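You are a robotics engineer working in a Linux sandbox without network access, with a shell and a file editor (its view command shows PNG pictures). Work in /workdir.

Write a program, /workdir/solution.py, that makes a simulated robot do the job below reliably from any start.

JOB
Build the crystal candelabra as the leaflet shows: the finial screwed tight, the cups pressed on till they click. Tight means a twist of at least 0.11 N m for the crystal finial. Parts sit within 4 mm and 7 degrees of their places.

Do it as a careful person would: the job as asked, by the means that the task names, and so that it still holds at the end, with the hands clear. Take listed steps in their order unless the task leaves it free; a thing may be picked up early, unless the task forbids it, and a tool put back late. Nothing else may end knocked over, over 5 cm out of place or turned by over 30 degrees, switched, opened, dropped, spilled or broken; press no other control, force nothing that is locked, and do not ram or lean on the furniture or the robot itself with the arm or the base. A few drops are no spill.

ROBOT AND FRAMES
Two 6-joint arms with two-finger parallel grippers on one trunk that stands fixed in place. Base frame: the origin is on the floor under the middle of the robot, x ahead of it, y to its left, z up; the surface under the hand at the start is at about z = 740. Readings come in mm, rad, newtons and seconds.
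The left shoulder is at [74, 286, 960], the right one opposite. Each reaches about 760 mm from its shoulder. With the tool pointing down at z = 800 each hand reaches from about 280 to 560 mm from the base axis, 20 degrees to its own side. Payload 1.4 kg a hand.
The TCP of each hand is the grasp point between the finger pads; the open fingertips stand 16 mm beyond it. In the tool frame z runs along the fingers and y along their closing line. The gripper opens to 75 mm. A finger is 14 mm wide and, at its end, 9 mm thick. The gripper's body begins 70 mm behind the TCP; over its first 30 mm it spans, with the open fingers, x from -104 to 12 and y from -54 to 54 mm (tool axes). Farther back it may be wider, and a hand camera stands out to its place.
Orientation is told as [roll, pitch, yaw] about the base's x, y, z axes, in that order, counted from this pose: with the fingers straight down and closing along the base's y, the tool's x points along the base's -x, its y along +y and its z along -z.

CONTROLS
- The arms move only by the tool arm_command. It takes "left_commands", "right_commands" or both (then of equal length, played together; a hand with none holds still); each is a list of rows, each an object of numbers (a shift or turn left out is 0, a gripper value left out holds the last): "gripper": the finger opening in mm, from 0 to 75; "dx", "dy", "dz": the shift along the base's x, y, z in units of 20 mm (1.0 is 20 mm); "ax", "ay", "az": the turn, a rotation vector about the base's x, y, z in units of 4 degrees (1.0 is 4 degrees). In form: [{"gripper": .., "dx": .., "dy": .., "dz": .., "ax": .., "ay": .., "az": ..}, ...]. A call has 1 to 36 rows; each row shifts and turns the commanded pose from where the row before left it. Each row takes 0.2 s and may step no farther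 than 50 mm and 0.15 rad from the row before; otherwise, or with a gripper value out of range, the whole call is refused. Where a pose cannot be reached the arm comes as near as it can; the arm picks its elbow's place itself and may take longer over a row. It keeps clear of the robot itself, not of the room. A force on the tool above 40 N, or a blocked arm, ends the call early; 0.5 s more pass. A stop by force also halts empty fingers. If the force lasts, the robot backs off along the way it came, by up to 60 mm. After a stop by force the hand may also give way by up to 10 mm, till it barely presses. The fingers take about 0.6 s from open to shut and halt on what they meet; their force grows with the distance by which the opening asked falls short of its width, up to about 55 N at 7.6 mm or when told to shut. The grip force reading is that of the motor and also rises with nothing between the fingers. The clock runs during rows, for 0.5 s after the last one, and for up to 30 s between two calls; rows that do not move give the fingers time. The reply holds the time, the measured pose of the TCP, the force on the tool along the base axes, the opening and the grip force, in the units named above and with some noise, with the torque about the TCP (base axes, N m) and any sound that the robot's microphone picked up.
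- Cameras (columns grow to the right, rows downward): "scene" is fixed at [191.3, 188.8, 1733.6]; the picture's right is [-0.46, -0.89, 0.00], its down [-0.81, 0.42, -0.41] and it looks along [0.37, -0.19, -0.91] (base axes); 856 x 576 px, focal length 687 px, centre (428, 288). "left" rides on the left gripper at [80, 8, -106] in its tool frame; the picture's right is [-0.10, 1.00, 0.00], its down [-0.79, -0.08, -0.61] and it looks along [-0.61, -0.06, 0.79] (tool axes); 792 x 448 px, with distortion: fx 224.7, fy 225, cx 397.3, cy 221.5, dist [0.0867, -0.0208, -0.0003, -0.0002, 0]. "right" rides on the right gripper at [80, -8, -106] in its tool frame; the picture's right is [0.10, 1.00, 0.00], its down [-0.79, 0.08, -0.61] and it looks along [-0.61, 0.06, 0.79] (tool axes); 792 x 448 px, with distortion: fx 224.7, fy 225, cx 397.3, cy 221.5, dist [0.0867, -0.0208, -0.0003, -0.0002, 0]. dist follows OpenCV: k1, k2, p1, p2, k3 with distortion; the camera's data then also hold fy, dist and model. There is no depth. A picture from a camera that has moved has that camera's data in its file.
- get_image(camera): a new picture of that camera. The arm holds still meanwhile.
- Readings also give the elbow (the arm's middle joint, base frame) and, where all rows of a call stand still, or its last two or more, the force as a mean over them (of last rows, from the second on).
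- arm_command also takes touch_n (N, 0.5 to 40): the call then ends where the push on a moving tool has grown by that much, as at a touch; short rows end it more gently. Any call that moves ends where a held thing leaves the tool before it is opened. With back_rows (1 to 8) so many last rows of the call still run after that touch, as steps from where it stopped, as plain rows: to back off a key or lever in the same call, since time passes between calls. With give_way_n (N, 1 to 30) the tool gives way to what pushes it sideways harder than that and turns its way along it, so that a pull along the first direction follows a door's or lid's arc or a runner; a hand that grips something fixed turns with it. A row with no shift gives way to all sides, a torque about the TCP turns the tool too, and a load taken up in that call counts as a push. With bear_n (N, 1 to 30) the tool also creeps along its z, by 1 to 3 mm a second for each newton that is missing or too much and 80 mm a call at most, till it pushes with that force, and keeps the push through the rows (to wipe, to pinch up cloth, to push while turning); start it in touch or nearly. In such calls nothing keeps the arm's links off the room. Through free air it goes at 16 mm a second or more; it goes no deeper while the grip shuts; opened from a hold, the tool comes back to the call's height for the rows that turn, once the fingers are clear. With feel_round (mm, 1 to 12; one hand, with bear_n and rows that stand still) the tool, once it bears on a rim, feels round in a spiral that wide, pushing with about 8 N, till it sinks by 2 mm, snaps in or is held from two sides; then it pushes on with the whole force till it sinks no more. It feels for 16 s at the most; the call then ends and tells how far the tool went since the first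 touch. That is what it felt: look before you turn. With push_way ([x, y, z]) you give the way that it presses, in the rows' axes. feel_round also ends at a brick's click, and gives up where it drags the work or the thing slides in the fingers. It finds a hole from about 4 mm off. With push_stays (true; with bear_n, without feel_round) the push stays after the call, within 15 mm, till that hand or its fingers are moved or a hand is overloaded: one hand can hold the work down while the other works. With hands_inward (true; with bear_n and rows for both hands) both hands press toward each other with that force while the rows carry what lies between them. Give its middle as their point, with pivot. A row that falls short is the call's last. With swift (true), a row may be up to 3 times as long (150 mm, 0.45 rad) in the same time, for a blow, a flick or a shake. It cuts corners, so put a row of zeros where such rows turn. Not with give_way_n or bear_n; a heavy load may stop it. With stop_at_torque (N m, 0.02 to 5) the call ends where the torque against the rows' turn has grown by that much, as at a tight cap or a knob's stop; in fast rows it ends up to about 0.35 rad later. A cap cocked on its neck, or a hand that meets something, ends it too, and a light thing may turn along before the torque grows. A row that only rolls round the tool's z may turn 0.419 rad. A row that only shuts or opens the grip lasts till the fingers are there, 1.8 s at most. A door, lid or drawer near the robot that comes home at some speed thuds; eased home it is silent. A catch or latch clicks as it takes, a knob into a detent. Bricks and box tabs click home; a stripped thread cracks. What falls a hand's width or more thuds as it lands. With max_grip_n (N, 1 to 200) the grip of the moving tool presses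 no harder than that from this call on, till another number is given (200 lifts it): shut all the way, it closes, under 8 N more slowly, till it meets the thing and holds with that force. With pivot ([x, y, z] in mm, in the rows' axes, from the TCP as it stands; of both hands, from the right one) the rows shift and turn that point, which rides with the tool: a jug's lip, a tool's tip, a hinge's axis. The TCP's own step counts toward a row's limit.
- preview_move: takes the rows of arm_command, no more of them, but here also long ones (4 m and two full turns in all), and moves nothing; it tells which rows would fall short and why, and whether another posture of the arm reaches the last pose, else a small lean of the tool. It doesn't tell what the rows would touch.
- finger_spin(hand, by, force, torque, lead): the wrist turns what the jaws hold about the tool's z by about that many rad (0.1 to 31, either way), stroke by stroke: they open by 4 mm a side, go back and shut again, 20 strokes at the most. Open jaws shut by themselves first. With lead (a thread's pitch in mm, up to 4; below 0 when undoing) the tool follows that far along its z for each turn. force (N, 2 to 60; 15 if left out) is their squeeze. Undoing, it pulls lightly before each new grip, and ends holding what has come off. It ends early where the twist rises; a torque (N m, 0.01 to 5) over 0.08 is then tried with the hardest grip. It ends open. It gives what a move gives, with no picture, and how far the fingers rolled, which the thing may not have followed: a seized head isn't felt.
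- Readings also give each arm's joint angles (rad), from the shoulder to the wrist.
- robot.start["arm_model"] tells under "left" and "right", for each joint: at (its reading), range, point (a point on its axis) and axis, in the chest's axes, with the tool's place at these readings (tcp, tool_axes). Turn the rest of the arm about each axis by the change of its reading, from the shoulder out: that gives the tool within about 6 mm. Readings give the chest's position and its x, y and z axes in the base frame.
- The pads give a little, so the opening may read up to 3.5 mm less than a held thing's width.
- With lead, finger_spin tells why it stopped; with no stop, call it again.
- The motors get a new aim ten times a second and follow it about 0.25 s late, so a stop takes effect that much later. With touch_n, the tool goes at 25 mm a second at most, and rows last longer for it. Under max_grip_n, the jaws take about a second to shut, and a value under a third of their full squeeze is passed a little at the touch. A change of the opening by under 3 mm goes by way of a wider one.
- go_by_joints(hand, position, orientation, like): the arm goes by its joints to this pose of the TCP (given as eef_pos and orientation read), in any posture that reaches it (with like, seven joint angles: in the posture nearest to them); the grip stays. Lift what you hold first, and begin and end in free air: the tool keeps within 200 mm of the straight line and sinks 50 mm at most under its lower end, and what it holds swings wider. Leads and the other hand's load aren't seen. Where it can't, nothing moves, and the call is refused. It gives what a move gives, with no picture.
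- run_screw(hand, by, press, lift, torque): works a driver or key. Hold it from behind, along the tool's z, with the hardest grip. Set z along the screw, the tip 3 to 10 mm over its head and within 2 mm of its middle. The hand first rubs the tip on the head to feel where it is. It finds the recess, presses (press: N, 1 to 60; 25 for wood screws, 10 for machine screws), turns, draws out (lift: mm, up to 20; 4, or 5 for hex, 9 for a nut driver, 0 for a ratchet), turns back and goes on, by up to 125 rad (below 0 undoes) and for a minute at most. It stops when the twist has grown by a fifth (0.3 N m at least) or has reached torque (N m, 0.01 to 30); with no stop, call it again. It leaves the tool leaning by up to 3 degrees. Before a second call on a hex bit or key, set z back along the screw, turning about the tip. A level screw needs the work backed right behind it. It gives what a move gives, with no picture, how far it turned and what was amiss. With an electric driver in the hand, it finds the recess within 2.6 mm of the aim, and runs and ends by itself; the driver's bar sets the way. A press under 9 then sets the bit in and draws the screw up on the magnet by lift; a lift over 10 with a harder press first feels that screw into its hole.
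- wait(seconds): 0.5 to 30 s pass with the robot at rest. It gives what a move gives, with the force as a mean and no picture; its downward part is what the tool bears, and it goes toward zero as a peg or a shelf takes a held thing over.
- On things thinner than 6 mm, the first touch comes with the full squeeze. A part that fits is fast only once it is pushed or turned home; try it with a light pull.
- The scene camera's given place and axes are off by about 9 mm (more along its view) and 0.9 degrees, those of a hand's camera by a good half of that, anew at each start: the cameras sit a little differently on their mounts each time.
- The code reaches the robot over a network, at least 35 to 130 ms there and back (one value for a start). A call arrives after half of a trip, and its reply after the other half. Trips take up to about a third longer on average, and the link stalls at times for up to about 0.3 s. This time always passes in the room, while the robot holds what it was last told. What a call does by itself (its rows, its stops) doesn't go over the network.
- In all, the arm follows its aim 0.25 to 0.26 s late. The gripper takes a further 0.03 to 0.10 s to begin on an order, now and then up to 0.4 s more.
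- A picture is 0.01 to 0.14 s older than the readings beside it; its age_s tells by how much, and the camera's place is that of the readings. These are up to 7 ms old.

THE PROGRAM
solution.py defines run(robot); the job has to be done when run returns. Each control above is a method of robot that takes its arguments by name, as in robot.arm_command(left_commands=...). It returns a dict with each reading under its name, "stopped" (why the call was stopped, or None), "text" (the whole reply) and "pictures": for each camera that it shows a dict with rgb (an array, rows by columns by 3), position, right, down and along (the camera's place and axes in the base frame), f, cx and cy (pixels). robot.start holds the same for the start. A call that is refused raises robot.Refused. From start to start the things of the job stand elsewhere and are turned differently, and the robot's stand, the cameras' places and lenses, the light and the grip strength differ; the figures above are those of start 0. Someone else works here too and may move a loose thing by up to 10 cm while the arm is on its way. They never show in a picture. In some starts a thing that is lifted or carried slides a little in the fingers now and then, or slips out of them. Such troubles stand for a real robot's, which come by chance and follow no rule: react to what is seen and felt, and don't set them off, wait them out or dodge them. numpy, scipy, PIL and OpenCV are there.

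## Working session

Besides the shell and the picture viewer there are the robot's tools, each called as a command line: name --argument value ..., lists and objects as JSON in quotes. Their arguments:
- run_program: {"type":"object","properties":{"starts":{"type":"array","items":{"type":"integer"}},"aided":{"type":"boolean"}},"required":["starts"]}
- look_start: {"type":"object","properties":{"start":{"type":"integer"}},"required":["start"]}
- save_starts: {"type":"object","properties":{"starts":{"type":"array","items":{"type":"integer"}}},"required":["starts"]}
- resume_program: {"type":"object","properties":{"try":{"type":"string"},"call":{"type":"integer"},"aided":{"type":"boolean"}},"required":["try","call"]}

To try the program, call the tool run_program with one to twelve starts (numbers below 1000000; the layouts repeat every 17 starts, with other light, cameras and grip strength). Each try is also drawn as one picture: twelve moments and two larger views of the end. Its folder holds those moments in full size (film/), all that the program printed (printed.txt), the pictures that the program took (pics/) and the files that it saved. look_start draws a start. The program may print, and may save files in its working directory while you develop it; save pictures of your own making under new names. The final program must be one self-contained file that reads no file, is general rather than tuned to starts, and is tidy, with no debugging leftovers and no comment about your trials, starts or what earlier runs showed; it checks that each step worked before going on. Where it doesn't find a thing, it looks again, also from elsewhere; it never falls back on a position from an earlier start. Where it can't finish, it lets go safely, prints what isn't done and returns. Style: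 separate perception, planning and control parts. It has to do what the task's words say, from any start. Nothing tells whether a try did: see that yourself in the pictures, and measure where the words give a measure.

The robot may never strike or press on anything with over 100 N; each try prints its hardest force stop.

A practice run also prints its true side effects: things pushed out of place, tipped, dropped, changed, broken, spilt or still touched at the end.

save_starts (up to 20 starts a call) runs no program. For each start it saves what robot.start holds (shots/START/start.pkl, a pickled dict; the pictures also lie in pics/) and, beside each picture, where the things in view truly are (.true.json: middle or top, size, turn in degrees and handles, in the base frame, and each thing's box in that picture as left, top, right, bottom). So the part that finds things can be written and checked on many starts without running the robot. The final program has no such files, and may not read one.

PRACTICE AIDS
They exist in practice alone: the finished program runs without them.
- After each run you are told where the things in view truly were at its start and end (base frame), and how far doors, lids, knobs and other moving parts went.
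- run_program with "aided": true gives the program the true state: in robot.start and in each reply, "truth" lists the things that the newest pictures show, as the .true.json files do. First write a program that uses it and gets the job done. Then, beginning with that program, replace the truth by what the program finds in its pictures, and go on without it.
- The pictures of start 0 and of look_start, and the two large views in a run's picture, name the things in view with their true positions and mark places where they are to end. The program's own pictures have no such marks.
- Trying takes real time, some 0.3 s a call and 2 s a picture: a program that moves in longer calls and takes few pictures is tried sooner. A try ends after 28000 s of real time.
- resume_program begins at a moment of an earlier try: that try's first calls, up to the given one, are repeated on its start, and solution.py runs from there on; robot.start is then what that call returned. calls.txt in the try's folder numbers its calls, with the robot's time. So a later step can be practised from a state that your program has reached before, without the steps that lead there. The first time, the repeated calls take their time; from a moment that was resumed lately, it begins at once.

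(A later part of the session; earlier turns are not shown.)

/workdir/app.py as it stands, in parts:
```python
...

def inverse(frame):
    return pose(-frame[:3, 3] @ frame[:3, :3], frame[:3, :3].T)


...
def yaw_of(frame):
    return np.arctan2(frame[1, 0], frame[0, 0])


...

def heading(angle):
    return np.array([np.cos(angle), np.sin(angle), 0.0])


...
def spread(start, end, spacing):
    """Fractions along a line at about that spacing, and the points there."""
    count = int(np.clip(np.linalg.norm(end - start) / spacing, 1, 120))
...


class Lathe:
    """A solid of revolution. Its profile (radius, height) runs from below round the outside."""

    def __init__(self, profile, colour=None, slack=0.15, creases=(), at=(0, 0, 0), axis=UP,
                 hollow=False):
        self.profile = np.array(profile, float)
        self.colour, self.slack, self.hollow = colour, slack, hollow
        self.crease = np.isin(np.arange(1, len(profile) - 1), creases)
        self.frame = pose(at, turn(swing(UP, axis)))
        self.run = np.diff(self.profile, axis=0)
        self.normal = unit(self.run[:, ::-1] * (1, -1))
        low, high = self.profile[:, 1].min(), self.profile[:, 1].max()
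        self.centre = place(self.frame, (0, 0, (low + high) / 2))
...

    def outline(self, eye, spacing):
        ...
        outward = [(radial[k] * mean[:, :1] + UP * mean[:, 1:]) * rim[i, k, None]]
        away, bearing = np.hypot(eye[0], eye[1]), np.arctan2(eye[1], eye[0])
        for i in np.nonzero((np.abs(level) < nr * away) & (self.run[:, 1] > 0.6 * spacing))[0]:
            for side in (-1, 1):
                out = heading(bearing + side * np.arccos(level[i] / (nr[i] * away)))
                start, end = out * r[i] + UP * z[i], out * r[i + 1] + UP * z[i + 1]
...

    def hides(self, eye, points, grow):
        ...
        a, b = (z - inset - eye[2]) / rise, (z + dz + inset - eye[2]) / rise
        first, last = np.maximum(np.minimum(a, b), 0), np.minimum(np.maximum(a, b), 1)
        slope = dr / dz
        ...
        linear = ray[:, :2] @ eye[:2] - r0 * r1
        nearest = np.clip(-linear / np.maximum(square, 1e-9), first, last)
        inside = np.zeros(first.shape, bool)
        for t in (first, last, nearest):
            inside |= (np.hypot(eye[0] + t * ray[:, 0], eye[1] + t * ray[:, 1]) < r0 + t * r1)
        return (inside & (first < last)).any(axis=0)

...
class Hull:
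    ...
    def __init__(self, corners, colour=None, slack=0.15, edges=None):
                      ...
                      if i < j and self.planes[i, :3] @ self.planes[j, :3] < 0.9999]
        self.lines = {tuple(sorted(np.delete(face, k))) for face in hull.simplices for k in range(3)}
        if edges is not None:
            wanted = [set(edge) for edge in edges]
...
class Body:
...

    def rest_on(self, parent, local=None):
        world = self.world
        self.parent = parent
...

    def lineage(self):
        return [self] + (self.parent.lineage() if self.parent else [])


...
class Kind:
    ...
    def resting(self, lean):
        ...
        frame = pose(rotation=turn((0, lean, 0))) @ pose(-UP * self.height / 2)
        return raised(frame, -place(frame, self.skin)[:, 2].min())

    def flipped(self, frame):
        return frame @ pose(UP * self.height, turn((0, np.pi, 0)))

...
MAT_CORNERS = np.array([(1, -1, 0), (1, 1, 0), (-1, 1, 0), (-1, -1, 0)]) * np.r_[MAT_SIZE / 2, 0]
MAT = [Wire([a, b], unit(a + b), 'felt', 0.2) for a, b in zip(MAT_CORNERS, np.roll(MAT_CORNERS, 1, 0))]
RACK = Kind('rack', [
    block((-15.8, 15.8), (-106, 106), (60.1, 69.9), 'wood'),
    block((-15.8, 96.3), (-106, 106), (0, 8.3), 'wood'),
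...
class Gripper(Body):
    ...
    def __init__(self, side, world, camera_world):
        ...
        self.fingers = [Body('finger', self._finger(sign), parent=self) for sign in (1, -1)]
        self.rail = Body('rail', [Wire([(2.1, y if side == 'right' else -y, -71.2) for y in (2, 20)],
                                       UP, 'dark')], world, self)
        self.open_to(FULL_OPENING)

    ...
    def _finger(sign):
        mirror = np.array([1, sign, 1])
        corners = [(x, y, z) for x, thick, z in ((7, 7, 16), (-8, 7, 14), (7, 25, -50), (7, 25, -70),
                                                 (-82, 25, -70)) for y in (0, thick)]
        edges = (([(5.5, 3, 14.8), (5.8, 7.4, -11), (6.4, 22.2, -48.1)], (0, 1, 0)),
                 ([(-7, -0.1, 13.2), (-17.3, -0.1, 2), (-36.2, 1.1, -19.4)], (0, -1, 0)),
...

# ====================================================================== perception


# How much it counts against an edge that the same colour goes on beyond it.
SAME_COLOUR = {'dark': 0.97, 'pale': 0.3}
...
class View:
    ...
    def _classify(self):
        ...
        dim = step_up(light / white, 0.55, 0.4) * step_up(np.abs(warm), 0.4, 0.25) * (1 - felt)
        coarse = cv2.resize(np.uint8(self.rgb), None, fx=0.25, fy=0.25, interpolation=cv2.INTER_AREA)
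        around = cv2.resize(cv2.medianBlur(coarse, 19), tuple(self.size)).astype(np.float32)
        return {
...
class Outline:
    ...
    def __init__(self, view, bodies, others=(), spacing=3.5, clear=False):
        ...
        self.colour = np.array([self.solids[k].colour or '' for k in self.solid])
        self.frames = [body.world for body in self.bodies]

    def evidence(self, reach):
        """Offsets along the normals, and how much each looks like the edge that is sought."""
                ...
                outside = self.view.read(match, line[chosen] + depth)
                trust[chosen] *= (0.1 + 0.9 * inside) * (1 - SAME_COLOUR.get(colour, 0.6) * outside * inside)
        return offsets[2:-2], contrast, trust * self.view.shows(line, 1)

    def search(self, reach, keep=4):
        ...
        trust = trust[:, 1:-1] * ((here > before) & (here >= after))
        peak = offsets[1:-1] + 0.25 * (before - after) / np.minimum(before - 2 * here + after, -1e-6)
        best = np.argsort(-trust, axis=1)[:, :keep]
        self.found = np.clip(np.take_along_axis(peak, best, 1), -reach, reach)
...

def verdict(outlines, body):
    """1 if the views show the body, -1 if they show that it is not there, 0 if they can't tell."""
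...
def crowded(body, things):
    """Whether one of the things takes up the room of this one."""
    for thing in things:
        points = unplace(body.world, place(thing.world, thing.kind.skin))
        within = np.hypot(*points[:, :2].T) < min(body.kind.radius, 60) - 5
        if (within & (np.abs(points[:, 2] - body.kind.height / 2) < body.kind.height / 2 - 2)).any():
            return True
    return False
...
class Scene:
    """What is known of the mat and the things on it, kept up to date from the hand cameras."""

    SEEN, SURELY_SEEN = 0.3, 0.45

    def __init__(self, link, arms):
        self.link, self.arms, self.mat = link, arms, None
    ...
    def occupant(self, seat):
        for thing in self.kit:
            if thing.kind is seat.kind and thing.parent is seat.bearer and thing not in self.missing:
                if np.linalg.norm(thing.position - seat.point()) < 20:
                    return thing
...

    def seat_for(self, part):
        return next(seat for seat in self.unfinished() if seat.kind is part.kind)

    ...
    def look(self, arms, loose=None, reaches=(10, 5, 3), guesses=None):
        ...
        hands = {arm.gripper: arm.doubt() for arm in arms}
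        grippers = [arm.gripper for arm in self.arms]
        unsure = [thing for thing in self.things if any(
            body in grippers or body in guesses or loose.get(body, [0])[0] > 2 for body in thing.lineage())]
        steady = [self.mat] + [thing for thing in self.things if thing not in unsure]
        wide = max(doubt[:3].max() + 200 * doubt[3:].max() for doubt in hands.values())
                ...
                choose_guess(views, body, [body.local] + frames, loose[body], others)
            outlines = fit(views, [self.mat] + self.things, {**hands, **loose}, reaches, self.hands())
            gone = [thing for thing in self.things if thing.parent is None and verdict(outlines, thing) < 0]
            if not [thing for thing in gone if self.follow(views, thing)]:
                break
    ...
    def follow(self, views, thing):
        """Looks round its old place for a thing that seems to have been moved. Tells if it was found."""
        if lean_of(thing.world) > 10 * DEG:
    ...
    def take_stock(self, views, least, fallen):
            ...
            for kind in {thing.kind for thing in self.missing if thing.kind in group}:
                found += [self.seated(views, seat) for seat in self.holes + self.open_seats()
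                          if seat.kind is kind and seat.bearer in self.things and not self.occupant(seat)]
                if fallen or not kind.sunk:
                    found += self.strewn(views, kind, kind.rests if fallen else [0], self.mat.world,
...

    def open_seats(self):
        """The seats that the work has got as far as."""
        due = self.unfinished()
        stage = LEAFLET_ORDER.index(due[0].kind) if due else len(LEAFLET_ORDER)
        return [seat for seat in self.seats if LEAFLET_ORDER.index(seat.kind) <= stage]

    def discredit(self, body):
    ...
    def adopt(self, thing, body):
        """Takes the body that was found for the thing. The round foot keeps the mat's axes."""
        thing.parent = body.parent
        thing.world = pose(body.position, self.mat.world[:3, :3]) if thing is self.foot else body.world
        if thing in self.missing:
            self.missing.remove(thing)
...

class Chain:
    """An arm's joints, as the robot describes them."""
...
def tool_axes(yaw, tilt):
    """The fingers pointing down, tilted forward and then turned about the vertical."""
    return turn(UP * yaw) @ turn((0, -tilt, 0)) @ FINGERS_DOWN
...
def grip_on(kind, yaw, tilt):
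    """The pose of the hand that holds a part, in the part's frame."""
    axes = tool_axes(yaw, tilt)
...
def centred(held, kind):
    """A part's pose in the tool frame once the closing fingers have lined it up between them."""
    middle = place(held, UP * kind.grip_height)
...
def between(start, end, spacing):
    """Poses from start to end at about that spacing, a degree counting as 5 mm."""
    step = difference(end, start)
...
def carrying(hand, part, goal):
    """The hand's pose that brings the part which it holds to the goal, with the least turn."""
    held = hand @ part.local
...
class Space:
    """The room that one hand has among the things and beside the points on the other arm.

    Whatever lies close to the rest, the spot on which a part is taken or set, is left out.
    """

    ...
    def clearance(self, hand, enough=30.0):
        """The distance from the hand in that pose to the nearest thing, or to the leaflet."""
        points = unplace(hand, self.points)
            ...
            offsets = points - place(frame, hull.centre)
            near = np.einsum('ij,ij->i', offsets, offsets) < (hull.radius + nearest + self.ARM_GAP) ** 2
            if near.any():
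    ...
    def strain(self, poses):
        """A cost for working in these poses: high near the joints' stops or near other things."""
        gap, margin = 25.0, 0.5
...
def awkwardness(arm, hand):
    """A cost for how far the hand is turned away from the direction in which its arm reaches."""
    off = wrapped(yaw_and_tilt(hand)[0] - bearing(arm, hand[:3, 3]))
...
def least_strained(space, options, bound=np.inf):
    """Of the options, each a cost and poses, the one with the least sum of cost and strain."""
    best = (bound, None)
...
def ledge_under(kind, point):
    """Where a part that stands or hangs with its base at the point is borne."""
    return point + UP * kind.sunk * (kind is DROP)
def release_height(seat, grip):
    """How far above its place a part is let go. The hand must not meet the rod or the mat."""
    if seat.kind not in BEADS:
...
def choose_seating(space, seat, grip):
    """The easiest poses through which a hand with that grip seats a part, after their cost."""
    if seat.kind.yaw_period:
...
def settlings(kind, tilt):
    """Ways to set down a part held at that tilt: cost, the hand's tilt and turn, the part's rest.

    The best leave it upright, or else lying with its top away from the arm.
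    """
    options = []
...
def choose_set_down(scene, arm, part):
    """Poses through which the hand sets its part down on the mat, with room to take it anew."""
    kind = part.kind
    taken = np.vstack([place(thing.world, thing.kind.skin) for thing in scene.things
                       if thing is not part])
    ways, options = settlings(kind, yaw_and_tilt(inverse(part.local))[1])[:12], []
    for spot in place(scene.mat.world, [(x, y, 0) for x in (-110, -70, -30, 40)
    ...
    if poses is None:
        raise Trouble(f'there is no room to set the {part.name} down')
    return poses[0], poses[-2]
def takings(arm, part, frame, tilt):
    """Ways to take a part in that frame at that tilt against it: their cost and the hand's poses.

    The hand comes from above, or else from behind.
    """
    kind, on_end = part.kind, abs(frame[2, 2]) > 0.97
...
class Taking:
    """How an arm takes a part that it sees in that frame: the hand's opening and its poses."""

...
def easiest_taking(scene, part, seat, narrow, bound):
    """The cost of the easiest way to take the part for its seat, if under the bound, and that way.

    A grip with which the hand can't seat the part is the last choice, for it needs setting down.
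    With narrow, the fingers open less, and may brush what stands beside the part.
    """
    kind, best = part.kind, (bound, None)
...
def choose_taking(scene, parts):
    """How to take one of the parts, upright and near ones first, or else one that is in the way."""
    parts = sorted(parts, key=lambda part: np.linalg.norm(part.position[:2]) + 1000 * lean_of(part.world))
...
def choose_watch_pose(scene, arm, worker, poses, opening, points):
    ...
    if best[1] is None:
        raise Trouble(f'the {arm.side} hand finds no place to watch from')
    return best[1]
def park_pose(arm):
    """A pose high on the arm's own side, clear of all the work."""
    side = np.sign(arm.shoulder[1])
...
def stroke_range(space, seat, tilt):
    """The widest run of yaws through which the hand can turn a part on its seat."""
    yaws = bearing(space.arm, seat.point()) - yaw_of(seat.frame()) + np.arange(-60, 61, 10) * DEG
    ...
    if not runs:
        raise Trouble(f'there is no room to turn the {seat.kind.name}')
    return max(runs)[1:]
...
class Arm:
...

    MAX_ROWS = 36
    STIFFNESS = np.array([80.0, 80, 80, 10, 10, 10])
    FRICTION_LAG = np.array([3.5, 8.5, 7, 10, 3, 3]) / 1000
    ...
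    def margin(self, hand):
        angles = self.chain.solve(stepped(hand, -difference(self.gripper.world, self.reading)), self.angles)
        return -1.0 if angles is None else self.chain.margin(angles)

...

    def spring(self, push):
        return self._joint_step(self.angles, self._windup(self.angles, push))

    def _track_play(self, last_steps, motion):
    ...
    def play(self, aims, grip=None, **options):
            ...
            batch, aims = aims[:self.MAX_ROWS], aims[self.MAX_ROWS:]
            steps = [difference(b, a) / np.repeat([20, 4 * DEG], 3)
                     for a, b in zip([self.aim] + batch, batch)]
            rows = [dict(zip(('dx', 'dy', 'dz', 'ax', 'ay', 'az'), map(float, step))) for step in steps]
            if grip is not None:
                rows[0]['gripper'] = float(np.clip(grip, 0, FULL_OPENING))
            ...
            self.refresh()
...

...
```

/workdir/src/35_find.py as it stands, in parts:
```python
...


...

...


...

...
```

```bash
cd /workdir && cat > tidy1.py <<'E'
def sub(f,a,b,n=1):
    s=open(f'src/{f}.py').read(); assert s.count(a)==n,(f,a,s.count(a)); open(f'src/{f}.py','w').write(s.replace(a,b))
sub('10_geometry','''        self.lines = {tuple(sorted(np.delete(face, k))) for face in hull.simplices for k in range(3)}
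''','''        self.lines = {line for face in hull.simplices
                      for line in itertools.combinations(sorted(face), 2)}
''')
sub('10_geometry','''    """Fractions along a line at about that spacing, and the points there."""''','''    """Points along a line at about that spacing."""''')
sub('10_geometry','''        first, last = np.maximum(np.minimum(a, b), 0), np.minimum(np.maximum(a, b), 1)''','''        entry, last = np.maximum(np.minimum(a, b), 0), np.minimum(np.maximum(a, b), 1)''')
sub('10_geometry','''1e-9), first, last)
        inside = np.zeros(first.shape, bool)
        for t in (first, last, nearest):''','''1e-9), entry, last)
        inside = np.zeros(entry.shape, bool)
        for t in (entry, last, nearest):''')
sub('10_geometry','''(inside & (first < last))''','''(inside & (entry < last))''')
sub('10_geometry','''def inverse(frame):''','''def inverse(frame):''')
sub('10_geometry','''def heading(angle):''','''def azimuth(vector):
    return np.arctan2(vector[1], vector[0])


def heading(angle):''')
sub('10_geometry','''    return np.arctan2(frame[1, 0], frame[0, 0])''','''    return azimuth(frame[:, 0])''')
sub('10_geometry','''away, bearing = np.hypot(eye[0], eye[1]), np.arctan2(eye[1], eye[0])''','''away = np.hypot(eye[0], eye[1])''')
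sub('10_geometry','''heading(bearing + side * np.arccos''','''heading(azimuth(eye) + side * np.arccos''')
sub('10_geometry','''    """A solid of revolution. Its profile (radius, height) runs from below round the outside."""

    def __init__(self, profile, colour=None, slack=0.15, creases=(), at=(0, 0, 0), axis=UP,
                 hollow=False):
        self.profile = np.array(profile, float)
        self.colour, self.slack, self.hollow = colour, slack, hollow
''','''    """A solid of revolution. Its profile (radius, height) runs from below round the outside.

    Slack is how far the true outline may be from the model's; None if it is not to be looked for.
    """

    hollow = False

    def __init__(self, profile, colour=None, slack=0.15, creases=(), at=(0, 0, 0), axis=UP):
        self.profile = np.array(profile, float)
        self.colour, self.slack = colour, slack
''')
sub('10_geometry','''    def rest_on(self, parent, local=None):''','''    def rest_on(self, parent, local=None):
        """Hands the body over to a new bearer, in its present pose unless one is given."""''')
sub('10_geometry','''    def lineage(self):
''','''    def lineage(self):
        """The body, its bearer, that one's bearer and so on."""
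''')
sub('20_kit','''MAT = [Wire([a, b], unit(a + b), 'felt', 0.2) for a, b in zip(MAT_CORNERS, np.roll(MAT_CORNERS, 1, 0))]
''','''MAT = [Wire([a, b], unit(a + b), 'felt', 0.2)
       for a, b in zip(MAT_CORNERS, np.roll(MAT_CORNERS, 1, 0))]
''')
sub('20_kit','''        self.rail = Body('rail', [Wire([(2.1, y if side == 'right' else -y, -71.2) for y in (2, 20)],
                                       UP, 'dark')], world, self)
''','''        rail = [(2.1, y if side == 'right' else -y, -71.2) for y in (2, 20)]
        self.rail = Body('rail', [Wire(rail, UP, 'dark')], world, self)
''')
sub('20_kit','''        corners = [(x, y, z) for x, thick, z in ((7, 7, 16), (-8, 7, 14), (7, 25, -50), (7, 25, -70),
                                                 (-82, 25, -70)) for y in (0, thick)]
''','''        back = ((7, 7, 16), (-8, 7, 14), (7, 25, -50), (7, 25, -70), (-82, 25, -70))
        corners = [(x, y, z) for x, thickness, z in back for y in (0, thickness)]
''')
sub('20_kit','''    def flipped(self, frame):
''','''    def middle(self, frame):
        return place(frame, UP * self.height / 2)

    def lowest(self, frame):
        return place(frame, self.skin)[:, 2].min()

    def flipped(self, frame):
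''')
sub('20_kit','''        return raised(frame, -place(frame, self.skin)[:, 2].min())''','''        return raised(frame, -self.lowest(frame))''')
sub('30_fit','''        coarse = cv2.resize(np.uint8(self.rgb), None, fx=0.25, fy=0.25, interpolation=cv2.INTER_AREA)
''','''        coarse = cv2.resize(np.uint8(self.rgb), tuple(self.size // 4), interpolation=cv2.INTER_AREA)
''')
sub('30_fit','''                trust[chosen] *= (0.1 + 0.9 * inside) * (1 - SAME_COLOUR.get(colour, 0.6) * outside * inside)
''','''                goes_on = SAME_COLOUR.get(colour, 0.6) * outside * inside
                trust[chosen] *= (0.1 + 0.9 * inside) * (1 - goes_on)
''')
sub('30_fit','''        peak = offsets[1:-1] + 0.25 * (before - after) / np.minimum(before - 2 * here + after, -1e-6)
''','''        curvature = np.minimum(before - 2 * here + after, -1e-6)
        peak = offsets[1:-1] + 0.25 * (before - after) / curvature
''')
sub('30_fit','''        self.frames = [body.world for body in self.bodies]
''','''        self.frames = [body.world for body in self.bodies]
        self.found = self.trust = self.weights = None
''')
sub('30_fit','''# ====================================================================== perception


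# How''','''# ======================================================================= perception

# How''')
MS='''def mean_support(outlines, body):
    """How well all the views together bear the body out, from 0 to 1."""
    shares, counts = np.array([outline.support(body) for outline in outlines]).T
    return shares @ counts / (counts.sum() + 8)


'''
sub('35_find',MS,'')
sub('30_fit','def verdict(',MS+'def verdict(')
sub('35_find','''        mask = cv2.morphologyEx(np.uint8(view.colours['felt'] > 0.6), cv2.MORPH_OPEN, np.ones((5, 5)))
        rows, columns = np.nonzero(mask[::3, ::3])
''','''        mask = np.uint8(view.colours['felt'] > 0.6)
        mask = cv2.morphologyEx(mask, cv2.MORPH_OPEN, np.ones((5, 5)))
        rows, columns = np.nonzero(mask[::3, ::3])
''')
sub('35_find','''        cover = cv2.GaussianBlur(cv2.blur(felt, tuple(int(n) for n in MAT_SIZE[::-1] / cell)), (0, 0), 2)
''','''        cover = cv2.blur(felt, tuple(int(n) for n in MAT_SIZE[::-1] / cell))
        cover = cv2.GaussianBlur(cover, (0, 0), 2)
''')
sub('35_find','''    """For the body shifted to each place: how many of its rim's points the view bears out,
    and how many it should show."""''','''    """With the body at each place: how many rim points the view bears out, and should show."""''')
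sub('35_find','''        across = outline.normal[rim] * (1 + tolerance * np.linalg.norm(outline.rate[rim], axis=1))[:, None]
''','''        reach = 1 + tolerance * np.linalg.norm(outline.rate[rim], axis=1, keepdims=True)
        across = outline.normal[rim] * reach
''')
sub('35_find','''        main = max(kind.solids, key=lambda solid: solid.radius) if kind is FINIAL else kind.solids[0]
''','''        main = kind.solids[-1 if kind is FINIAL else 0]
''')
sub('35_find','''            guesses += [(scores[i], pose(origins[i], frame[:3, :3])) for i in np.argsort(-scores)[:900]]
''','''            guesses += [(scores[i], pose(origins[i], frame[:3, :3]))
                        for i in np.argsort(-scores)[:900]]
''')
sub('35_find','''def marks_in(kind, frame, count):
''','''def marks_in(kind, frame, count):
    """So many points inside a thing of the kind in that pose, each with its colour."""
''')
sub('35_find','''    apart = place(a, UP * kind.height / 2) - place(b, UP * kind.height / 2)
    return np.linalg.norm(apart) < np.clip(kind.radius, 14, 40) and a[:3, 2] @ b[:3, 2] > 0.9''','''    apart = np.linalg.norm(kind.middle(a) - kind.middle(b))
    return apart < np.clip(kind.radius, 14, 40) and a[:3, 2] @ b[:3, 2] > 0.9''')
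sub('35_find','''    kind, axis = part.kind, part.world[:3, 2]
    middle = place(part.world, UP * kind.height / 2)
    floor = upright(*middle[:2], place(part.world, kind.skin)[:, 2].min(), np.arctan2(axis[1], axis[0]))
''','''    kind = part.kind
    middle = kind.middle(part.world)
    floor = upright(*middle[:2], kind.lowest(part.world), azimuth(part.world[:3, 2]))
''')
sub('38_scene','''    for thing in things:
        points = unplace(body.world, place(thing.world, thing.kind.skin))
        within = np.hypot(*points[:, :2].T) < min(body.kind.radius, 60) - 5
        if (within & (np.abs(points[:, 2] - body.kind.height / 2) < body.kind.height / 2 - 2)).any():
''','''    for thing in things:
        x, y, z = unplace(body.world, place(thing.world, thing.kind.skin)).T
        within = np.hypot(x, y) < min(body.kind.radius, 60) - 5
        if (within & (z > 2) & (z < body.kind.height - 2)).any():
''')
sub('38_scene','''        for thing in self.kit:
            if thing.kind is seat.kind and thing.parent is seat.bearer and thing not in self.missing:
''','''        for thing in self.kit:
            if thing.kind is seat.kind and thing.parent is seat.bearer:
''')
sub('38_scene','''        grippers = [arm.gripper for arm in self.arms]
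        unsure = [thing for thing in self.things if any(
            body in grippers or body in guesses or loose.get(body, [0])[0] > 2 for body in thing.lineage())]
''','''        adrift = {*guesses, *(arm.gripper for arm in self.arms),
                  *(body for body, slack in loose.items() if slack[0] > 2)}
        unsure = [thing for thing in self.things if adrift.intersection(thing.lineage())]
''')
sub('38_scene','''            outlines = fit(views, [self.mat] + self.things, {**hands, **loose}, reaches, self.hands())
            gone = [thing for thing in self.things if thing.parent is None and verdict(outlines, thing) < 0]
''','''            outlines = fit(views, [self.mat] + self.things, hands | loose, reaches, self.hands())
            gone = [thing for thing in self.things
                    if thing.parent is None and verdict(outlines, thing) < 0]
''')
sub('38_scene','''"""Looks round its old place for a thing that seems to have been moved. Tells if it was found."""''','''"""Looks round its old place for a thing that may have been moved. Tells if it is found."""''')
sub('38_scene','''                found += [self.seated(views, seat) for seat in self.holes + self.open_seats()
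                          if seat.kind is kind and seat.bearer in self.things and not self.occupant(seat)]
''','''                found += [self.seated(views, seat) for seat in self.vacancies(kind)]
''')
sub('38_scene','''    def open_seats(self):
        """The seats that the work has got as far as."""
        due = self.unfinished()
        stage = LEAFLET_ORDER.index(due[0].kind) if due else len(LEAFLET_ORDER)
        return [seat for seat in self.seats if LEAFLET_ORDER.index(seat.kind) <= stage]
''','''    def vacancies(self, kind):
        """The empty holes for the kind, and its empty seats if the work has got as far as them."""
        due = self.unfinished()
        reached = LEAFLET_ORDER[:LEAFLET_ORDER.index(due[0].kind) + 1] if due else LEAFLET_ORDER
        return [seat for seat in self.holes + (self.seats if kind in reached else [])
                if seat.kind is kind and seat.bearer in self.things and not self.occupant(seat)]
''')
sub('38_scene','''        thing.parent = body.parent
        thing.world = pose(body.position, self.mat.world[:3, :3]) if thing is self.foot else body.world
''','''        axes = (self.mat if thing is self.foot else body).world[:3, :3]
        thing.parent = body.parent
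        thing.world = pose(body.position, axes)
''')
sub('38_scene','''    """What is known of the mat and the things on it, kept up to date from the hand cameras."""
''','''    """What is known of the mat and the things on it, kept up to date from the hand cameras.

    Missing things are those whose place is not known. Upset ones have been lost at some time.
    """
''')
sub('38_scene','''    def seat_for(self, part):
        return''','''    def seat_for(self, part):
        return''')
sub('40_arm_model','''class Chain:''','''# ================================================================== model of an arm


class Chain:''')
sub('60_control','''        angles = self.chain.solve(stepped(hand, -difference(self.gripper.world, self.reading)), self.angles)
''','''        """How much room the joints have with the hand in that pose; negative if out of reach."""
        reading = stepped(hand, -difference(self.gripper.world, self.reading))
        angles = self.chain.solve(reading, self.angles)
''')
sub('60_control','''            steps = [difference(b, a) / np.repeat([20, 4 * DEG], 3)
                     for a, b in zip([self.aim] + batch, batch)]
            rows = [dict(zip(('dx', 'dy', 'dz', 'ax', 'ay', 'az'), map(float, step))) for step in steps]
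''','''            steps = np.array([difference(b, a) for a, b in zip([self.aim] + batch, batch)])
            rows = [dict(zip(self.ROW_KEYS, row)) for row in (steps / self.ROW_UNITS).tolist()]
''')
sub('60_control','''            self._track_play(np.array(steps[-4:]) * np.repeat([20, 4 * DEG], 3), difference(self.reading, before))
''','''            self._track_play(steps[-4:], difference(self.reading, before))
''')
sub('60_control','''    MAX_ROWS = 36
''','''    MAX_ROWS, ROW_KEYS = 36, ('dx', 'dy', 'dz', 'ax', 'ay', 'az')
    ROW_UNITS = np.repeat([20, 4 * DEG], 3)
''')
sub('60_control','''        """Goes through the poses by at most pace a row, aiming ahead by what friction holds back."""
''','''        """Goes through the poses by at most pace a row, aiming ahead by what friction holds back.

        Push is the downward force to exert on the way. With corners, it halts at each pose.
        """
''')
sub('60_control','''                reading = stepped(reading, self._joint_step(angles, lag + self._windup(angles, push)))
''','''                lead = self._joint_step(angles, lag + self._windup(angles, push))
                reading = stepped(reading, lead)
''')
sub('60_control','''        jacobian = self.chain.forward(self.angles)[1]
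        return (jacobian[:3] + np.cross(jacobian[3:].T, body.position - self.gripper.position).T)[:, :3]
''','''        jacobian = self.chain.forward(self.angles)[1][:, :3]
        return jacobian[:3] + np.cross(jacobian[3:].T, body.position - self.gripper.position).T
''')
sub('60_control','''            shift = np.r_[error[:2], max(error[2], -3) if abs(error[2]) > upwards else min(error[2], 0)]
''','''            rise = max(error[2], -3) if abs(error[2]) > upwards else min(error[2], 0)
            shift = np.r_[error[:2], rise]
''')
sub('60_control','''    def spring(self, push):
''','''    def spring(self, push):
        """The step by which the aim must lead for the hand to push down with that force."""
''')
E
python3 tidy1.py && cat > src/50_plan.py <<'E'
# ========================================================================= planning

LOOK_HEIGHT, HOVER = 55.0, 20.0


def tool_axes(yaw, tilt):
    """The fingers pointing down, tilted forward and then turned about the vertical."""
    return turn(UP * yaw) @ turn((0, -tilt, 0)) @ FINGERS_DOWN


def yaw_and_tilt(hand):
    return np.arctan2(-hand[0, 1], hand[1, 1]), np.arctan2(-hand[2, 0], -hand[2, 2])


def grip_on(kind, yaw, tilt):
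    """The pose of the hand that holds a part, in the part's frame."""
    axes = tool_axes(yaw, tilt)
    return pose(UP * kind.grip_height - axes[:, 2] * kind.grip_depth, axes)


def centred(held, kind):
    """A part's pose in the tool frame once the closing fingers have lined it up between them."""
    middle = place(held, UP * kind.grip_height)
    held = turned(held, swing(held[:3, 2], held[:3, 2] * (1, 0, 1)), middle)
    return shifted(held, middle * (0, -1, 0))


def between(start, end, spacing):
    """Poses from start to end at about that spacing, a degree counting as 5 mm."""
    step = difference(end, start)
    count = int(np.ceil(max(np.linalg.norm(step[:3]), 290 * np.linalg.norm(step[3:]), 1) / spacing))
    return [stepped(start, step * k / count) for k in range(1, count + 1)]


def carrying(hand, part, goal):
    """The hand's pose that brings the part which it holds to the goal, with the least turn."""
    held = hand @ part.local
    hand = turned(hand, swing(held[:3, 2], goal[:3, 2]), held[:3, 3])
    if part.kind.yaw_period:
        twist = wrapped(yaw_of(goal) - yaw_of(hand @ part.local), part.kind.yaw_period)
        hand = turned(hand, UP * twist, held[:3, 3])
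    return shifted(hand, goal[:3, 3] - held[:3, 3])


class Space:
    """The room that one hand has among the things and beside the points on the other arm.

    Whatever lies close to the rest, the spot on which a part is taken or set, is left out.
    """

    LEAST_STRAIN, ARM_GAP = 0.68, 21.0

    def __init__(self, scene, arm, opening=None, leave=(), other_arm=(), rest=None):
        self.scene, self.arm = scene, arm
        self.shells = arm.gripper.shells(arm.width if opening is None else opening)
        clouds = [np.zeros((0, 3))]
        for thing in scene.things:
            if thing.parent is arm.gripper and thing not in leave:
                self.shells += [(thing.local, hull) for hull in thing.kind.envelope]
            elif thing not in leave:
                clouds.append(place(thing.world, thing.kind.skin))
        points = np.vstack(clouds)
        if rest is not None:
            x, y, z = (points - rest).T
            points = points[(np.hypot(x, y) > 32) | (np.abs(z + 7) > 9)]
        self.points = np.vstack([points, np.reshape(other_arm, (-1, 3))])
        self.pads = np.repeat([0, self.ARM_GAP], [len(points), len(other_arm)])
        self.corners = np.vstack([place(frame, hull.corners) for frame, hull in self.shells])

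    def clearance(self, hand, enough=30.0):
        """The distance from the hand in that pose to the nearest thing, or to the leaflet."""
        points = unplace(hand, self.points)
        beyond = unplace(self.scene.mat.world, place(hand, self.corners))[:, 0].max()
        nearest = min(enough, MAT_SIZE[0] / 2 + 70 - beyond)
        for frame, hull in self.shells:
            offsets, reach = points - place(frame, hull.centre), hull.radius + self.ARM_GAP
            near = np.einsum('ij,ij->i', offsets, offsets) < (reach + nearest) ** 2
            if near.any():
                gaps = hull.distance(unplace(frame, points[near])) - self.pads[near]
                nearest = min(nearest, gaps.min())
        return nearest

    def height(self, hand):
        corners = place(hand, self.corners)
        return (corners[:, 2] - self.scene.ground(corners)).min()

    def is_roomy(self, hand):
        return self.clearance(hand) > 25 and self.arm.margin(hand) > 0.03

    def strain(self, poses):
        """A cost for working in these poses: high near the joints' stops or near other things."""
        gap, margin = 25.0, 0.5
        for hand in poses[::-1]:
            gap = self.clearance(hand, gap)
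            if gap < 1.5 or self.height(hand) < -1:
                return np.inf
        for hand in (poses[0], poses[-2], poses[-1]):
            margin = min(margin, self.arm.margin(hand))
            if margin < 0.02:
                return np.inf
        return 0.1 / margin + 12 / gap


def detours(arm, end, level):
    """An end of a way, and poses to go round by: drawn in, or raised to the level and above."""
    inward = unit((arm.shoulder - end[:3, 3]) * (1, 1, 0))
    rises = {0.0} | {level - end[2, 3] + extra for extra in (0, 35, 70, 120)}
    return [end] + [shifted(end, UP * rise + inward * back)
                    for rise in sorted(rises) for back in (0, 70, 140) if rise or back]


def length_of(way):
    return sum(np.linalg.norm(a[:3, 3] - b[:3, 3]) + 10 for a, b in zip(way, way[1:]) if a is not b)


def choose_route(space, goal):
    """The shortest clear way to the goal through at most two other poses.

    The room that it leaves may be as small as that at either end, but grows away from them.
    """
    arm, start = space.arm, space.arm.gripper.world
    if space.clearance(goal) < 0:
        raise Trouble(f'the place for the {arm.side} hand is not free')
    room_at_ends = np.array([(space.clearance(end), space.height(end)) for end in (start, goal)])
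    ends, shortfalls = np.array([start[:3, 3], goal[:3, 3]]), {}

    def shortfall(a, b):
        """By how much the leg from a to b lacks room at the worst; infinite if by much."""
        worst = 0.0
        for hand in between(a, b, 14):
            away = np.linalg.norm(ends - hand[:3, 3], axis=1, keepdims=True)
            gap, height = np.minimum((room_at_ends - 2 + 0.2 * away).min(axis=0), 24)
            worst = max(worst, gap - space.clearance(hand, 24), height - space.height(hand))
            if worst > 10:
                return np.inf
        return worst if all(arm.margin(hand) > 0 for hand in between(a, b, 90)) else np.inf

    def is_clear(a, b, allowed):
        if a is not b and (id(a), id(b)) not in shortfalls:
            shortfalls[id(a), id(b)] = shortfall(a, b)
        return a is b or shortfalls[id(a), id(b)] < allowed

    level = ends[:, 2].max()
    ways = sorted(itertools.product([start], detours(arm, start, level), detours(arm, goal, level),
                                    [goal]), key=length_of)
    for allowed, (_, a, b, _) in itertools.product((0.5, 5, 10), ways):
        if all(is_clear(*leg, allowed) for leg in ((start, a), (b, goal), (a, b))):
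            return [hand for hand in (a, b) if hand is not start and hand is not goal] + [goal]
    raise Trouble(f'the {arm.side} hand has no clear way')


def bearing(arm, point):
    return azimuth(point - arm.shoulder)


def awkwardness(arm, hand):
    """A cost for how far the hand is turned away from the direction in which its arm reaches."""
    off = wrapped(yaw_and_tilt(hand)[0] - bearing(arm, hand[:3, 3]))
    return 0.5 * off ** 2 if abs(off) < 112 * DEG else np.inf


def least_strained(space, options, bound=np.inf):
    """Of the options, each a cost and poses, the one with the least sum of cost and strain."""
    best = (bound, None)
    for cost, poses in sorted(options, key=first):
        if cost + Space.LEAST_STRAIN < best[0]:
            best = min(best, (cost + space.strain(poses), poses), key=first)
    return best if best[1] else (np.inf, None)


def ledge_under(kind, point):
    """Where a part that stands or hangs with its base at the point is borne."""
    return point + UP * kind.sunk * (kind is DROP)


def release_height(seat, grip):
    """How far above its place a part is let go. The hand must not meet the rod or the mat."""
    if seat.kind not in BEADS:
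        return 2.0 if seat.kind is DROP else 0.0
    over_rod = seat.depth - grip[2, 3] - 56 / max(-grip[2, 2], 0.1)
    over_mat = 15 - seat.local[2, 3] - place(grip, (102, 0, -95))[2]
    return max(0.0, over_rod, over_mat)


def seating_space(scene, arm, part, seat):
    rest = ledge_under(part.kind, seat.point())
    return Space(scene, arm, part.kind.width + 12, [part], rest=rest)


def choose_seating(space, seat, grip):
    """The easiest poses through which a hand with that grip seats a part, after their cost."""
    if seat.kind.yaw_period:
        spins = np.arange(4) * seat.kind.yaw_period
    else:
        spins = (bearing(space.arm, seat.point()) - yaw_of(seat.frame()) - yaw_and_tilt(grip)[0]
                 + np.arange(-96, 97, 12) * DEG)
    options = []
    for spin in spins if 10 * DEG < yaw_and_tilt(grip)[1] < 108 * DEG else []:
        high, low = (seat.frame(height) @ upright(0, 0, 0, spin) @ grip
                     for height in (seat.depth + HOVER, release_height(seat, grip)))
        options.append((awkwardness(space.arm, low),
                        [high, *between(high, low, 30), drawn_back(low, 45)]))
    return least_strained(space, options)


def settlings(kind, tilt):
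    """Ways to set down a part held at that tilt: cost, the hand's tilt and turn, the part's rest.

    The best leave it upright, or else lying with its top away from the arm.
    """
    options = []
    for rest in {*kind.rests, *-kind.rests}:
        lying = abs(np.sin(rest)) > 0.1
        tolerance = 15 * DEG if lying else 32 * DEG * kind.radius / kind.height
        for hand_tilt in {np.clip(wrapped(tilt - rest), -limit * DEG, (15 + limit) * DEG)
                          for limit in (15, 30)}:
            miss = wrapped(tilt - rest - hand_tilt) / tolerance
            for off in np.array([0, 40, -40, 70, -70, 100, -100]) * DEG:
                top = lying * wrapped(off + np.pi * (rest < 0))
                cost = 0.5 * rest ** 2 + 1.2 * top ** 2 + miss ** 2 + 0.3 * off ** 2
                options.append((cost, hand_tilt, off, rest))
    return sorted(options)


def choose_set_down(scene, arm, part):
    """Poses through which the hand sets its part down on the mat, with room to take it anew."""
    kind = part.kind
    taken = np.vstack([place(thing.world, thing.kind.skin) for thing in scene.things
                       if thing is not part])
    ways, options = settlings(kind, yaw_and_tilt(inverse(part.local))[1])[:12], []
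    for spot in place(scene.mat.world, [(x, y, 0) for x in (-110, -70, -30, 40)
                                        for y in range(-300, 301, 40)]):
        room = np.hypot(*(taken - spot)[:, :2].T).min() - max(kind.radius, kind.height / 2)
        away = np.linalg.norm((spot - arm.shoulder)[:2])
        for cost, tilt, off, rest in ways if room > 15 and away < 500 else []:
            yaw = bearing(arm, spot) + off
            hand = pose(rotation=tool_axes(yaw, tilt))
            hand = shifted(hand, spot - kind.middle(hand @ part.local))
            lowest = min(kind.lowest(hand @ part.local), place(hand, FINGERTIPS)[:, 2].min())
            hand = raised(hand, scene.level + 1.5 - lowest)
            again = tool_axes(yaw + np.pi * (rest < 0), (-10 if rest else 40) * DEG)
            again = pose(spot + UP * 20, again)
            poses = [raised(hand, LOOK_HEIGHT), raised(again, LOOK_HEIGHT), again, hand,
                     drawn_back(hand, 45)]
            options.append((cost + 60 / room + away / 200, poses))
    poses = least_strained(Space(scene, arm, kind.width + 12, [part]), options)[1]
    if poses is None:
        raise Trouble(f'there is no room to set the {part.name} down')
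    return poses[0], poses[-2]


def takings(arm, part, frame, tilt):
    """Ways to take a part in that frame at that tilt against it: their cost and the hand's poses.

    The hand comes from above, or else from behind.
    """
    kind, on_end = part.kind, abs(frame[2, 2]) > 0.97
    ahead = (heading(bearing(arm, frame[:3, 3])) if on_end else -UP) @ frame[:3, :3]
    lift = max(LOOK_HEIGHT, kind.sunk + 15 if part.parent else 0)
    floor, options = kind.lowest(frame), []
    for spin in azimuth(ahead) + np.arange(0, 360, 12 if on_end else 180) * DEG:
        hand = frame @ grip_on(kind, spin, tilt)
        hand = raised(hand, max(0, floor + 1.5 - place(hand, FINGERTIPS)[:, 2].min()))
        cost, (yaw, hand_tilt) = awkwardness(arm, hand), yaw_and_tilt(hand)
        if np.isfinite(cost) and -38 * DEG < hand_tilt < 63 * DEG:
            ways = [(0, UP)] + [(1.5, unit(0.35 * UP - heading(yaw)))] * (part.parent is None)
            options += [(cost + extra, [shifted(hand, way * lift), shifted(hand, way * 25), hand])
                        for extra, way in ways]
    return options


class Taking:
    """How an arm takes a part that it sees in that frame: the hand's opening and its poses."""

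    def __init__(self, arm, part, frame, opening, poses):
        self.arm, self.part, self.frame, self.opening, self.poses = arm, part, frame, opening, poses
        self.grip = inverse(frame) @ poses[-1]
        self.way_out = unit(poses[0][:3, 3] - poses[-1][:3, 3])


def easiest_taking(scene, part, narrow, bound):
    """The cost of the easiest way to take the part for its seat, if under the bound, and that way.

    A grip with which the hand can't seat the part is the last choice, for it needs setting down.
    With narrow, the fingers open less, and may brush what stands beside the part.
    """
    kind, seat, best = part.kind, scene.seat_for(part), (bound, None)
    tilts = [(0.15 * rank, tilt) for rank, tilt in enumerate(seat.tilts)]
    tilts += sorted((1.5 + min(abs(tilt - seat.tilts[0]), 1.5), tilt)
                    for tilt in np.arange(-180, 180, 10) * DEG)
    frames = [part.world] + [kind.flipped(part.world)] * (kind in BEADS)
    for arm in sorted(scene.arms, key=lambda arm: np.linalg.norm(part.position - arm.shoulder)):
        crossing = max(0, -part.position[1] * np.sign(arm.shoulder[1])) / 50
        at_part = Space(scene, arm, kind.width + (3 if narrow else 20), [part],
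                        rest=ledge_under(kind, part.position) if part.parent else None)
        at_seat = seating_space(scene, arm, part, seat)
        for (tilt_cost, tilt), frame in itertools.product(tilts, frames):
            spare = best[0] - crossing - tilt_cost - Space.LEAST_STRAIN
            options = takings(arm, part, frame, tilt) if spare > Space.LEAST_STRAIN else []
            for group in [[option] for option in options] if kind.yaw_period else [options]:
                cost, poses = least_strained(at_part, group, spare)
                if poses:
                    taking = Taking(arm, part, frame, kind.width + (11 if narrow else 20), poses)
                    onward = min(choose_seating(at_seat, seat, taking.grip)[0],
                                 10 + 2 * settlings(kind, tilt)[0][0])
                    best = min(best, (crossing + tilt_cost + cost + onward, taking), key=first)
    return best


def neighbours_of(scene, part):
    """The small parts of other kinds that lie loose close to this one, the nearest first."""
    others = [(np.linalg.norm(thing.position - part.position), thing) for thing in scene.things
              if thing.parent is None and thing.kind not in (FOOT, RACK, CROWN, part.kind)]
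    return [thing for away, thing in sorted(others, key=first) if away < 60 + part.kind.height]


def choose_taking(scene, parts):
    """How to take one of the parts, upright and near ones first, or else one that is in the way."""
    parts = sorted(parts, key=lambda part: np.hypot(*part.position[:2]) + 1e3 * lean_of(part.world))
    for group, narrow in itertools.product((parts, neighbours_of(scene, parts[0])), (False, True)):
        best = (np.inf, None)
        for rank, part in enumerate(group):
            cost, taking = easiest_taking(scene, part, narrow, best[0] - 2 * rank)
            if taking:
                best = (cost + 2 * rank, taking)
        if best[1]:
            return best[1]
    return None


def watch_poses(arm, target, other_eye):
    """Poses from which to watch the target, with costs: best near and across the other's sight."""
    options = [(-0.4, arm.gripper.world)]
    for yaw in bearing(arm, target) + np.arange(-60, 61, 20) * DEG:
        for tilt, back, up in ((25, 70, 50), (25, 105, 70), (35, 80, 30), (35, 115, 50),
                               (35, 150, 70), (35, 190, 80)):
            position = target - heading(yaw) * back + UP * up
            options.append((0.0, pose(position, tool_axes(yaw, tilt * DEG))))
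    for cost, hand in options:
        eye = hand @ arm.gripper.camera.local
        sight = target - eye[:3, 3]
        in_line = np.cos(azimuth(sight) - azimuth(target - other_eye)) ** 2
        off_centre = 1 - unit(sight) @ eye[:3, 2]
        yield cost + np.linalg.norm(sight) / 120 + 2.5 * in_line + 6 * off_centre, hand


def choose_watch_pose(scene, arm, worker, poses, opening, points):
    """A pose from which the arm's camera sees the points, clear of the working hand.

    That one goes through the poses, and works in the first.
    """
    swept = np.vstack([worker.skin(hand, opening) for hand in poses] + [points])
    space = Space(scene, arm, FULL_OPENING, other_arm=swept)
    covers = [Body('', [hull], poses[0] @ frame) for frame, hull in worker.gripper.shells(opening)]
    covers += [thing for thing in scene.things if thing.parent is not worker.gripper]
    other_eye = place(poses[0], worker.gripper.camera.local[:3, 3])
    (mount, _), *shells = arm.gripper.shells(FULL_OPENING)
    best = (np.inf, None)
    for cost, hand in sorted(watch_poses(arm, points.mean(axis=0), other_eye), key=first):
        if cost < best[0] and space.is_roomy(hand):
            own = [Body('', [hull], hand @ frame) for frame, hull in shells]
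            hidden = behind(place(hand, mount[:3, 3]), points, covers + own)
            best = min(best, (cost + 3 * hidden.mean(), hand), key=first)
    if best[1] is None:
        raise Trouble(f'the {arm.side} hand finds no place to watch from')
    return best[1]


def park_pose(arm):
    """A pose high on the arm's own side, clear of all the work."""
    side = np.sign(arm.shoulder[1])
    return pose((340, 270 * side, TABLE_HEIGHT + 260), tool_axes(-20 * DEG * side, 25 * DEG))


# Places over the mat's left half, as ahead, across, height and yaw in degrees, a row for a tour.
LOOKOUTS = (((-110, 230, 215, 0), (-130, 110, 215, -10)),
            ((-40, 300, 190, -35), (-150, 40, 190, -25), (0, 170, 230, -45)),
            ((-170, 300, 200, 15), (-60, 200, 170, 30), (-170, 150, 160, -40)))


def lookouts(scene, arm, tour):
    """Free poses from which the hand's camera looks over its side of the mat."""
    side, space, poses = np.sign(arm.shoulder[1]), Space(scene, arm, 20), []
    for ahead, across, height, yaw in LOOKOUTS[tour % len(LOOKOUTS)]:
        axes = tool_axes(side * yaw * DEG, 18 * DEG)
        hands = [scene.mat.world @ pose((ahead - back, side * across, height), axes)
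                 for back in (0, 40, 80)]
        poses += [hand for hand in hands if space.is_roomy(hand)][:1]
    return poses


def stroke_range(space, seat, tilt):
    """The widest run of yaws through which the hand can turn a part on its seat."""
    yaws = bearing(space.arm, seat.point()) - yaw_of(seat.frame()) + np.arange(-60, 61, 10) * DEG
    hands = [seat.frame(4) @ grip_on(seat.kind, yaw, tilt) for yaw in yaws]
    free = [space.arm.margin(hand) > 0.08 and space.clearance(hand) > 8 for hand in hands]
    runs = [(j - i, yaws[i], yaws[j]) for i in range(len(yaws)) for j in range(i + 2, len(yaws))
            if all(free[i:j + 1])]
    if not runs:
        raise Trouble(f'there is no room to turn the {seat.kind.name}')
    return max(runs)[1:]
E
sed -n '1,135p' src/70_job.py | sed -n '50,135p'
```

```text
class Handler:
    """Moves the hands about the scene: to look, to take a part and to set it down again."""

    def __init__(self, robot):
        self.link = Link(robot)
        self.arms = [Arm(self.link, side) for side in ('left', 'right')]
        self.scene = Scene(self.link, self.arms)
        self.worker, self.tours = self.arms[0], 0

    def other(self, arm):
        return self.arms[arm is self.arms[0]]

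    def held_by(self, arm):
        return next((thing for thing in self.scene.things if thing.parent is arm.gripper), None)

    def space(self, arm, opening=None, leave=()):
        """The room that the hand has with the other arm where it is now."""
        other = self.other(arm)
        return Space(self.scene, arm, opening, leave, other.skin(other.gripper.world))

    def travel(self, arm, goal, grip=None, ask_way=True):
        """Moves the hand through free air, once the other one has made way if need be."""
        if grip is None and np.abs(difference(goal, arm.gripper.world) / freedom(9, 2, 2)).max() < 1:
            return
        try:
            way = self.space(arm, max(grip or 0, arm.width)).route(goal)
        except Trouble:
            if not ask_way:
                raise
            self.park(self.other(arm), ask_way=False)
            return self.travel(arm, goal, grip, ask_way=False)
        part = self.held_by(arm)
        arm.move(way, 26 if part else 40, grip, -part.kind.weight if part else 0, corners=True)

    def park(self, arm, ask_way=True):
        self.travel(arm, park_pose(arm), ask_way=ask_way)

    def approach(self, arm, poses, grip=None):
        """Goes to the first of the poses, with the other hand clear of them all."""
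        space = self.space(arm, grip, leave=self.scene.things)
        if min(space.clearance(hand) for hand in poses) < 20:
            self.park(self.other(arm))
        self.travel(arm, poses[0], grip)

    def watch(self, worker, poses, opening, points):
        """Sends the other hand to where its camera sees the points."""
        watcher = self.other(worker)
        hand = choose_watch_pose(self.scene, watcher, worker, poses, opening, points)
        self.travel(watcher, hand, FULL_OPENING if watcher.width < 70 else None)

    def get_bearings(self):
        """Calibrates the cameras on the fingers and finds the mat, if need be from other places."""
        pictures = self.link.readings['pictures']
        for attempt in range(4):
            views = [View(pictures[arm.side], arm.gripper.camera) for arm in self.arms]
            fits = [calibrate_mount(arm.gripper, [view]) for arm, view in zip(self.arms, views)]
            if min(fits) > 0.5 - 0.05 * attempt and self.scene.find_mat(views):
                return
            for arm in self.arms:
                arm.move([turned(park_pose(arm), (0, 6 * DEG * attempt, 0))], grip=FULL_OPENING)
            pictures = {arm.side: self.link.picture(arm.side) for arm in self.arms}
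        raise Impasse('the fingers and the mat are not made out')

    def search(self):
        """Looks over the mat from one place after another, until nothing is missing."""
        for least in (0.42, 0.36, 0.33, Scene.SEEN):
            views = []
            for arm in self.arms:
                for hand in lookouts(self.scene, arm, self.tours):
                    self.travel(arm, hand, None if self.held_by(arm) else 20)
                    views.append(self.scene.snapshot(arm))
            self.scene.take_stock(views, least, fallen=bool(self.scene.upset) or self.tours > 3)
            self.tours += 1
            if not self.scene.missing:
                return

    def observe(self, part, slip, arms=None):
        """Looks how the part lies in the hand or on its seat, and how the candelabra stands."""
        foot, crown = self.scene.foot, self.scene.crown
        loose = {foot: freedom(1, 0.25, lift=0),
                 part: freedom(slip, 0.3 * slip, slip if part.kind.yaw_period else 0)}
        if crown.parent is foot and part is not crown:
            loose[crown] = freedom(0.4, 0.4, 2)
        guesses = {part: slips_of(part)} if is_held(part) else None
        outlines = self.scene.look(arms or self.arms, loose, guesses=guesses)
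```

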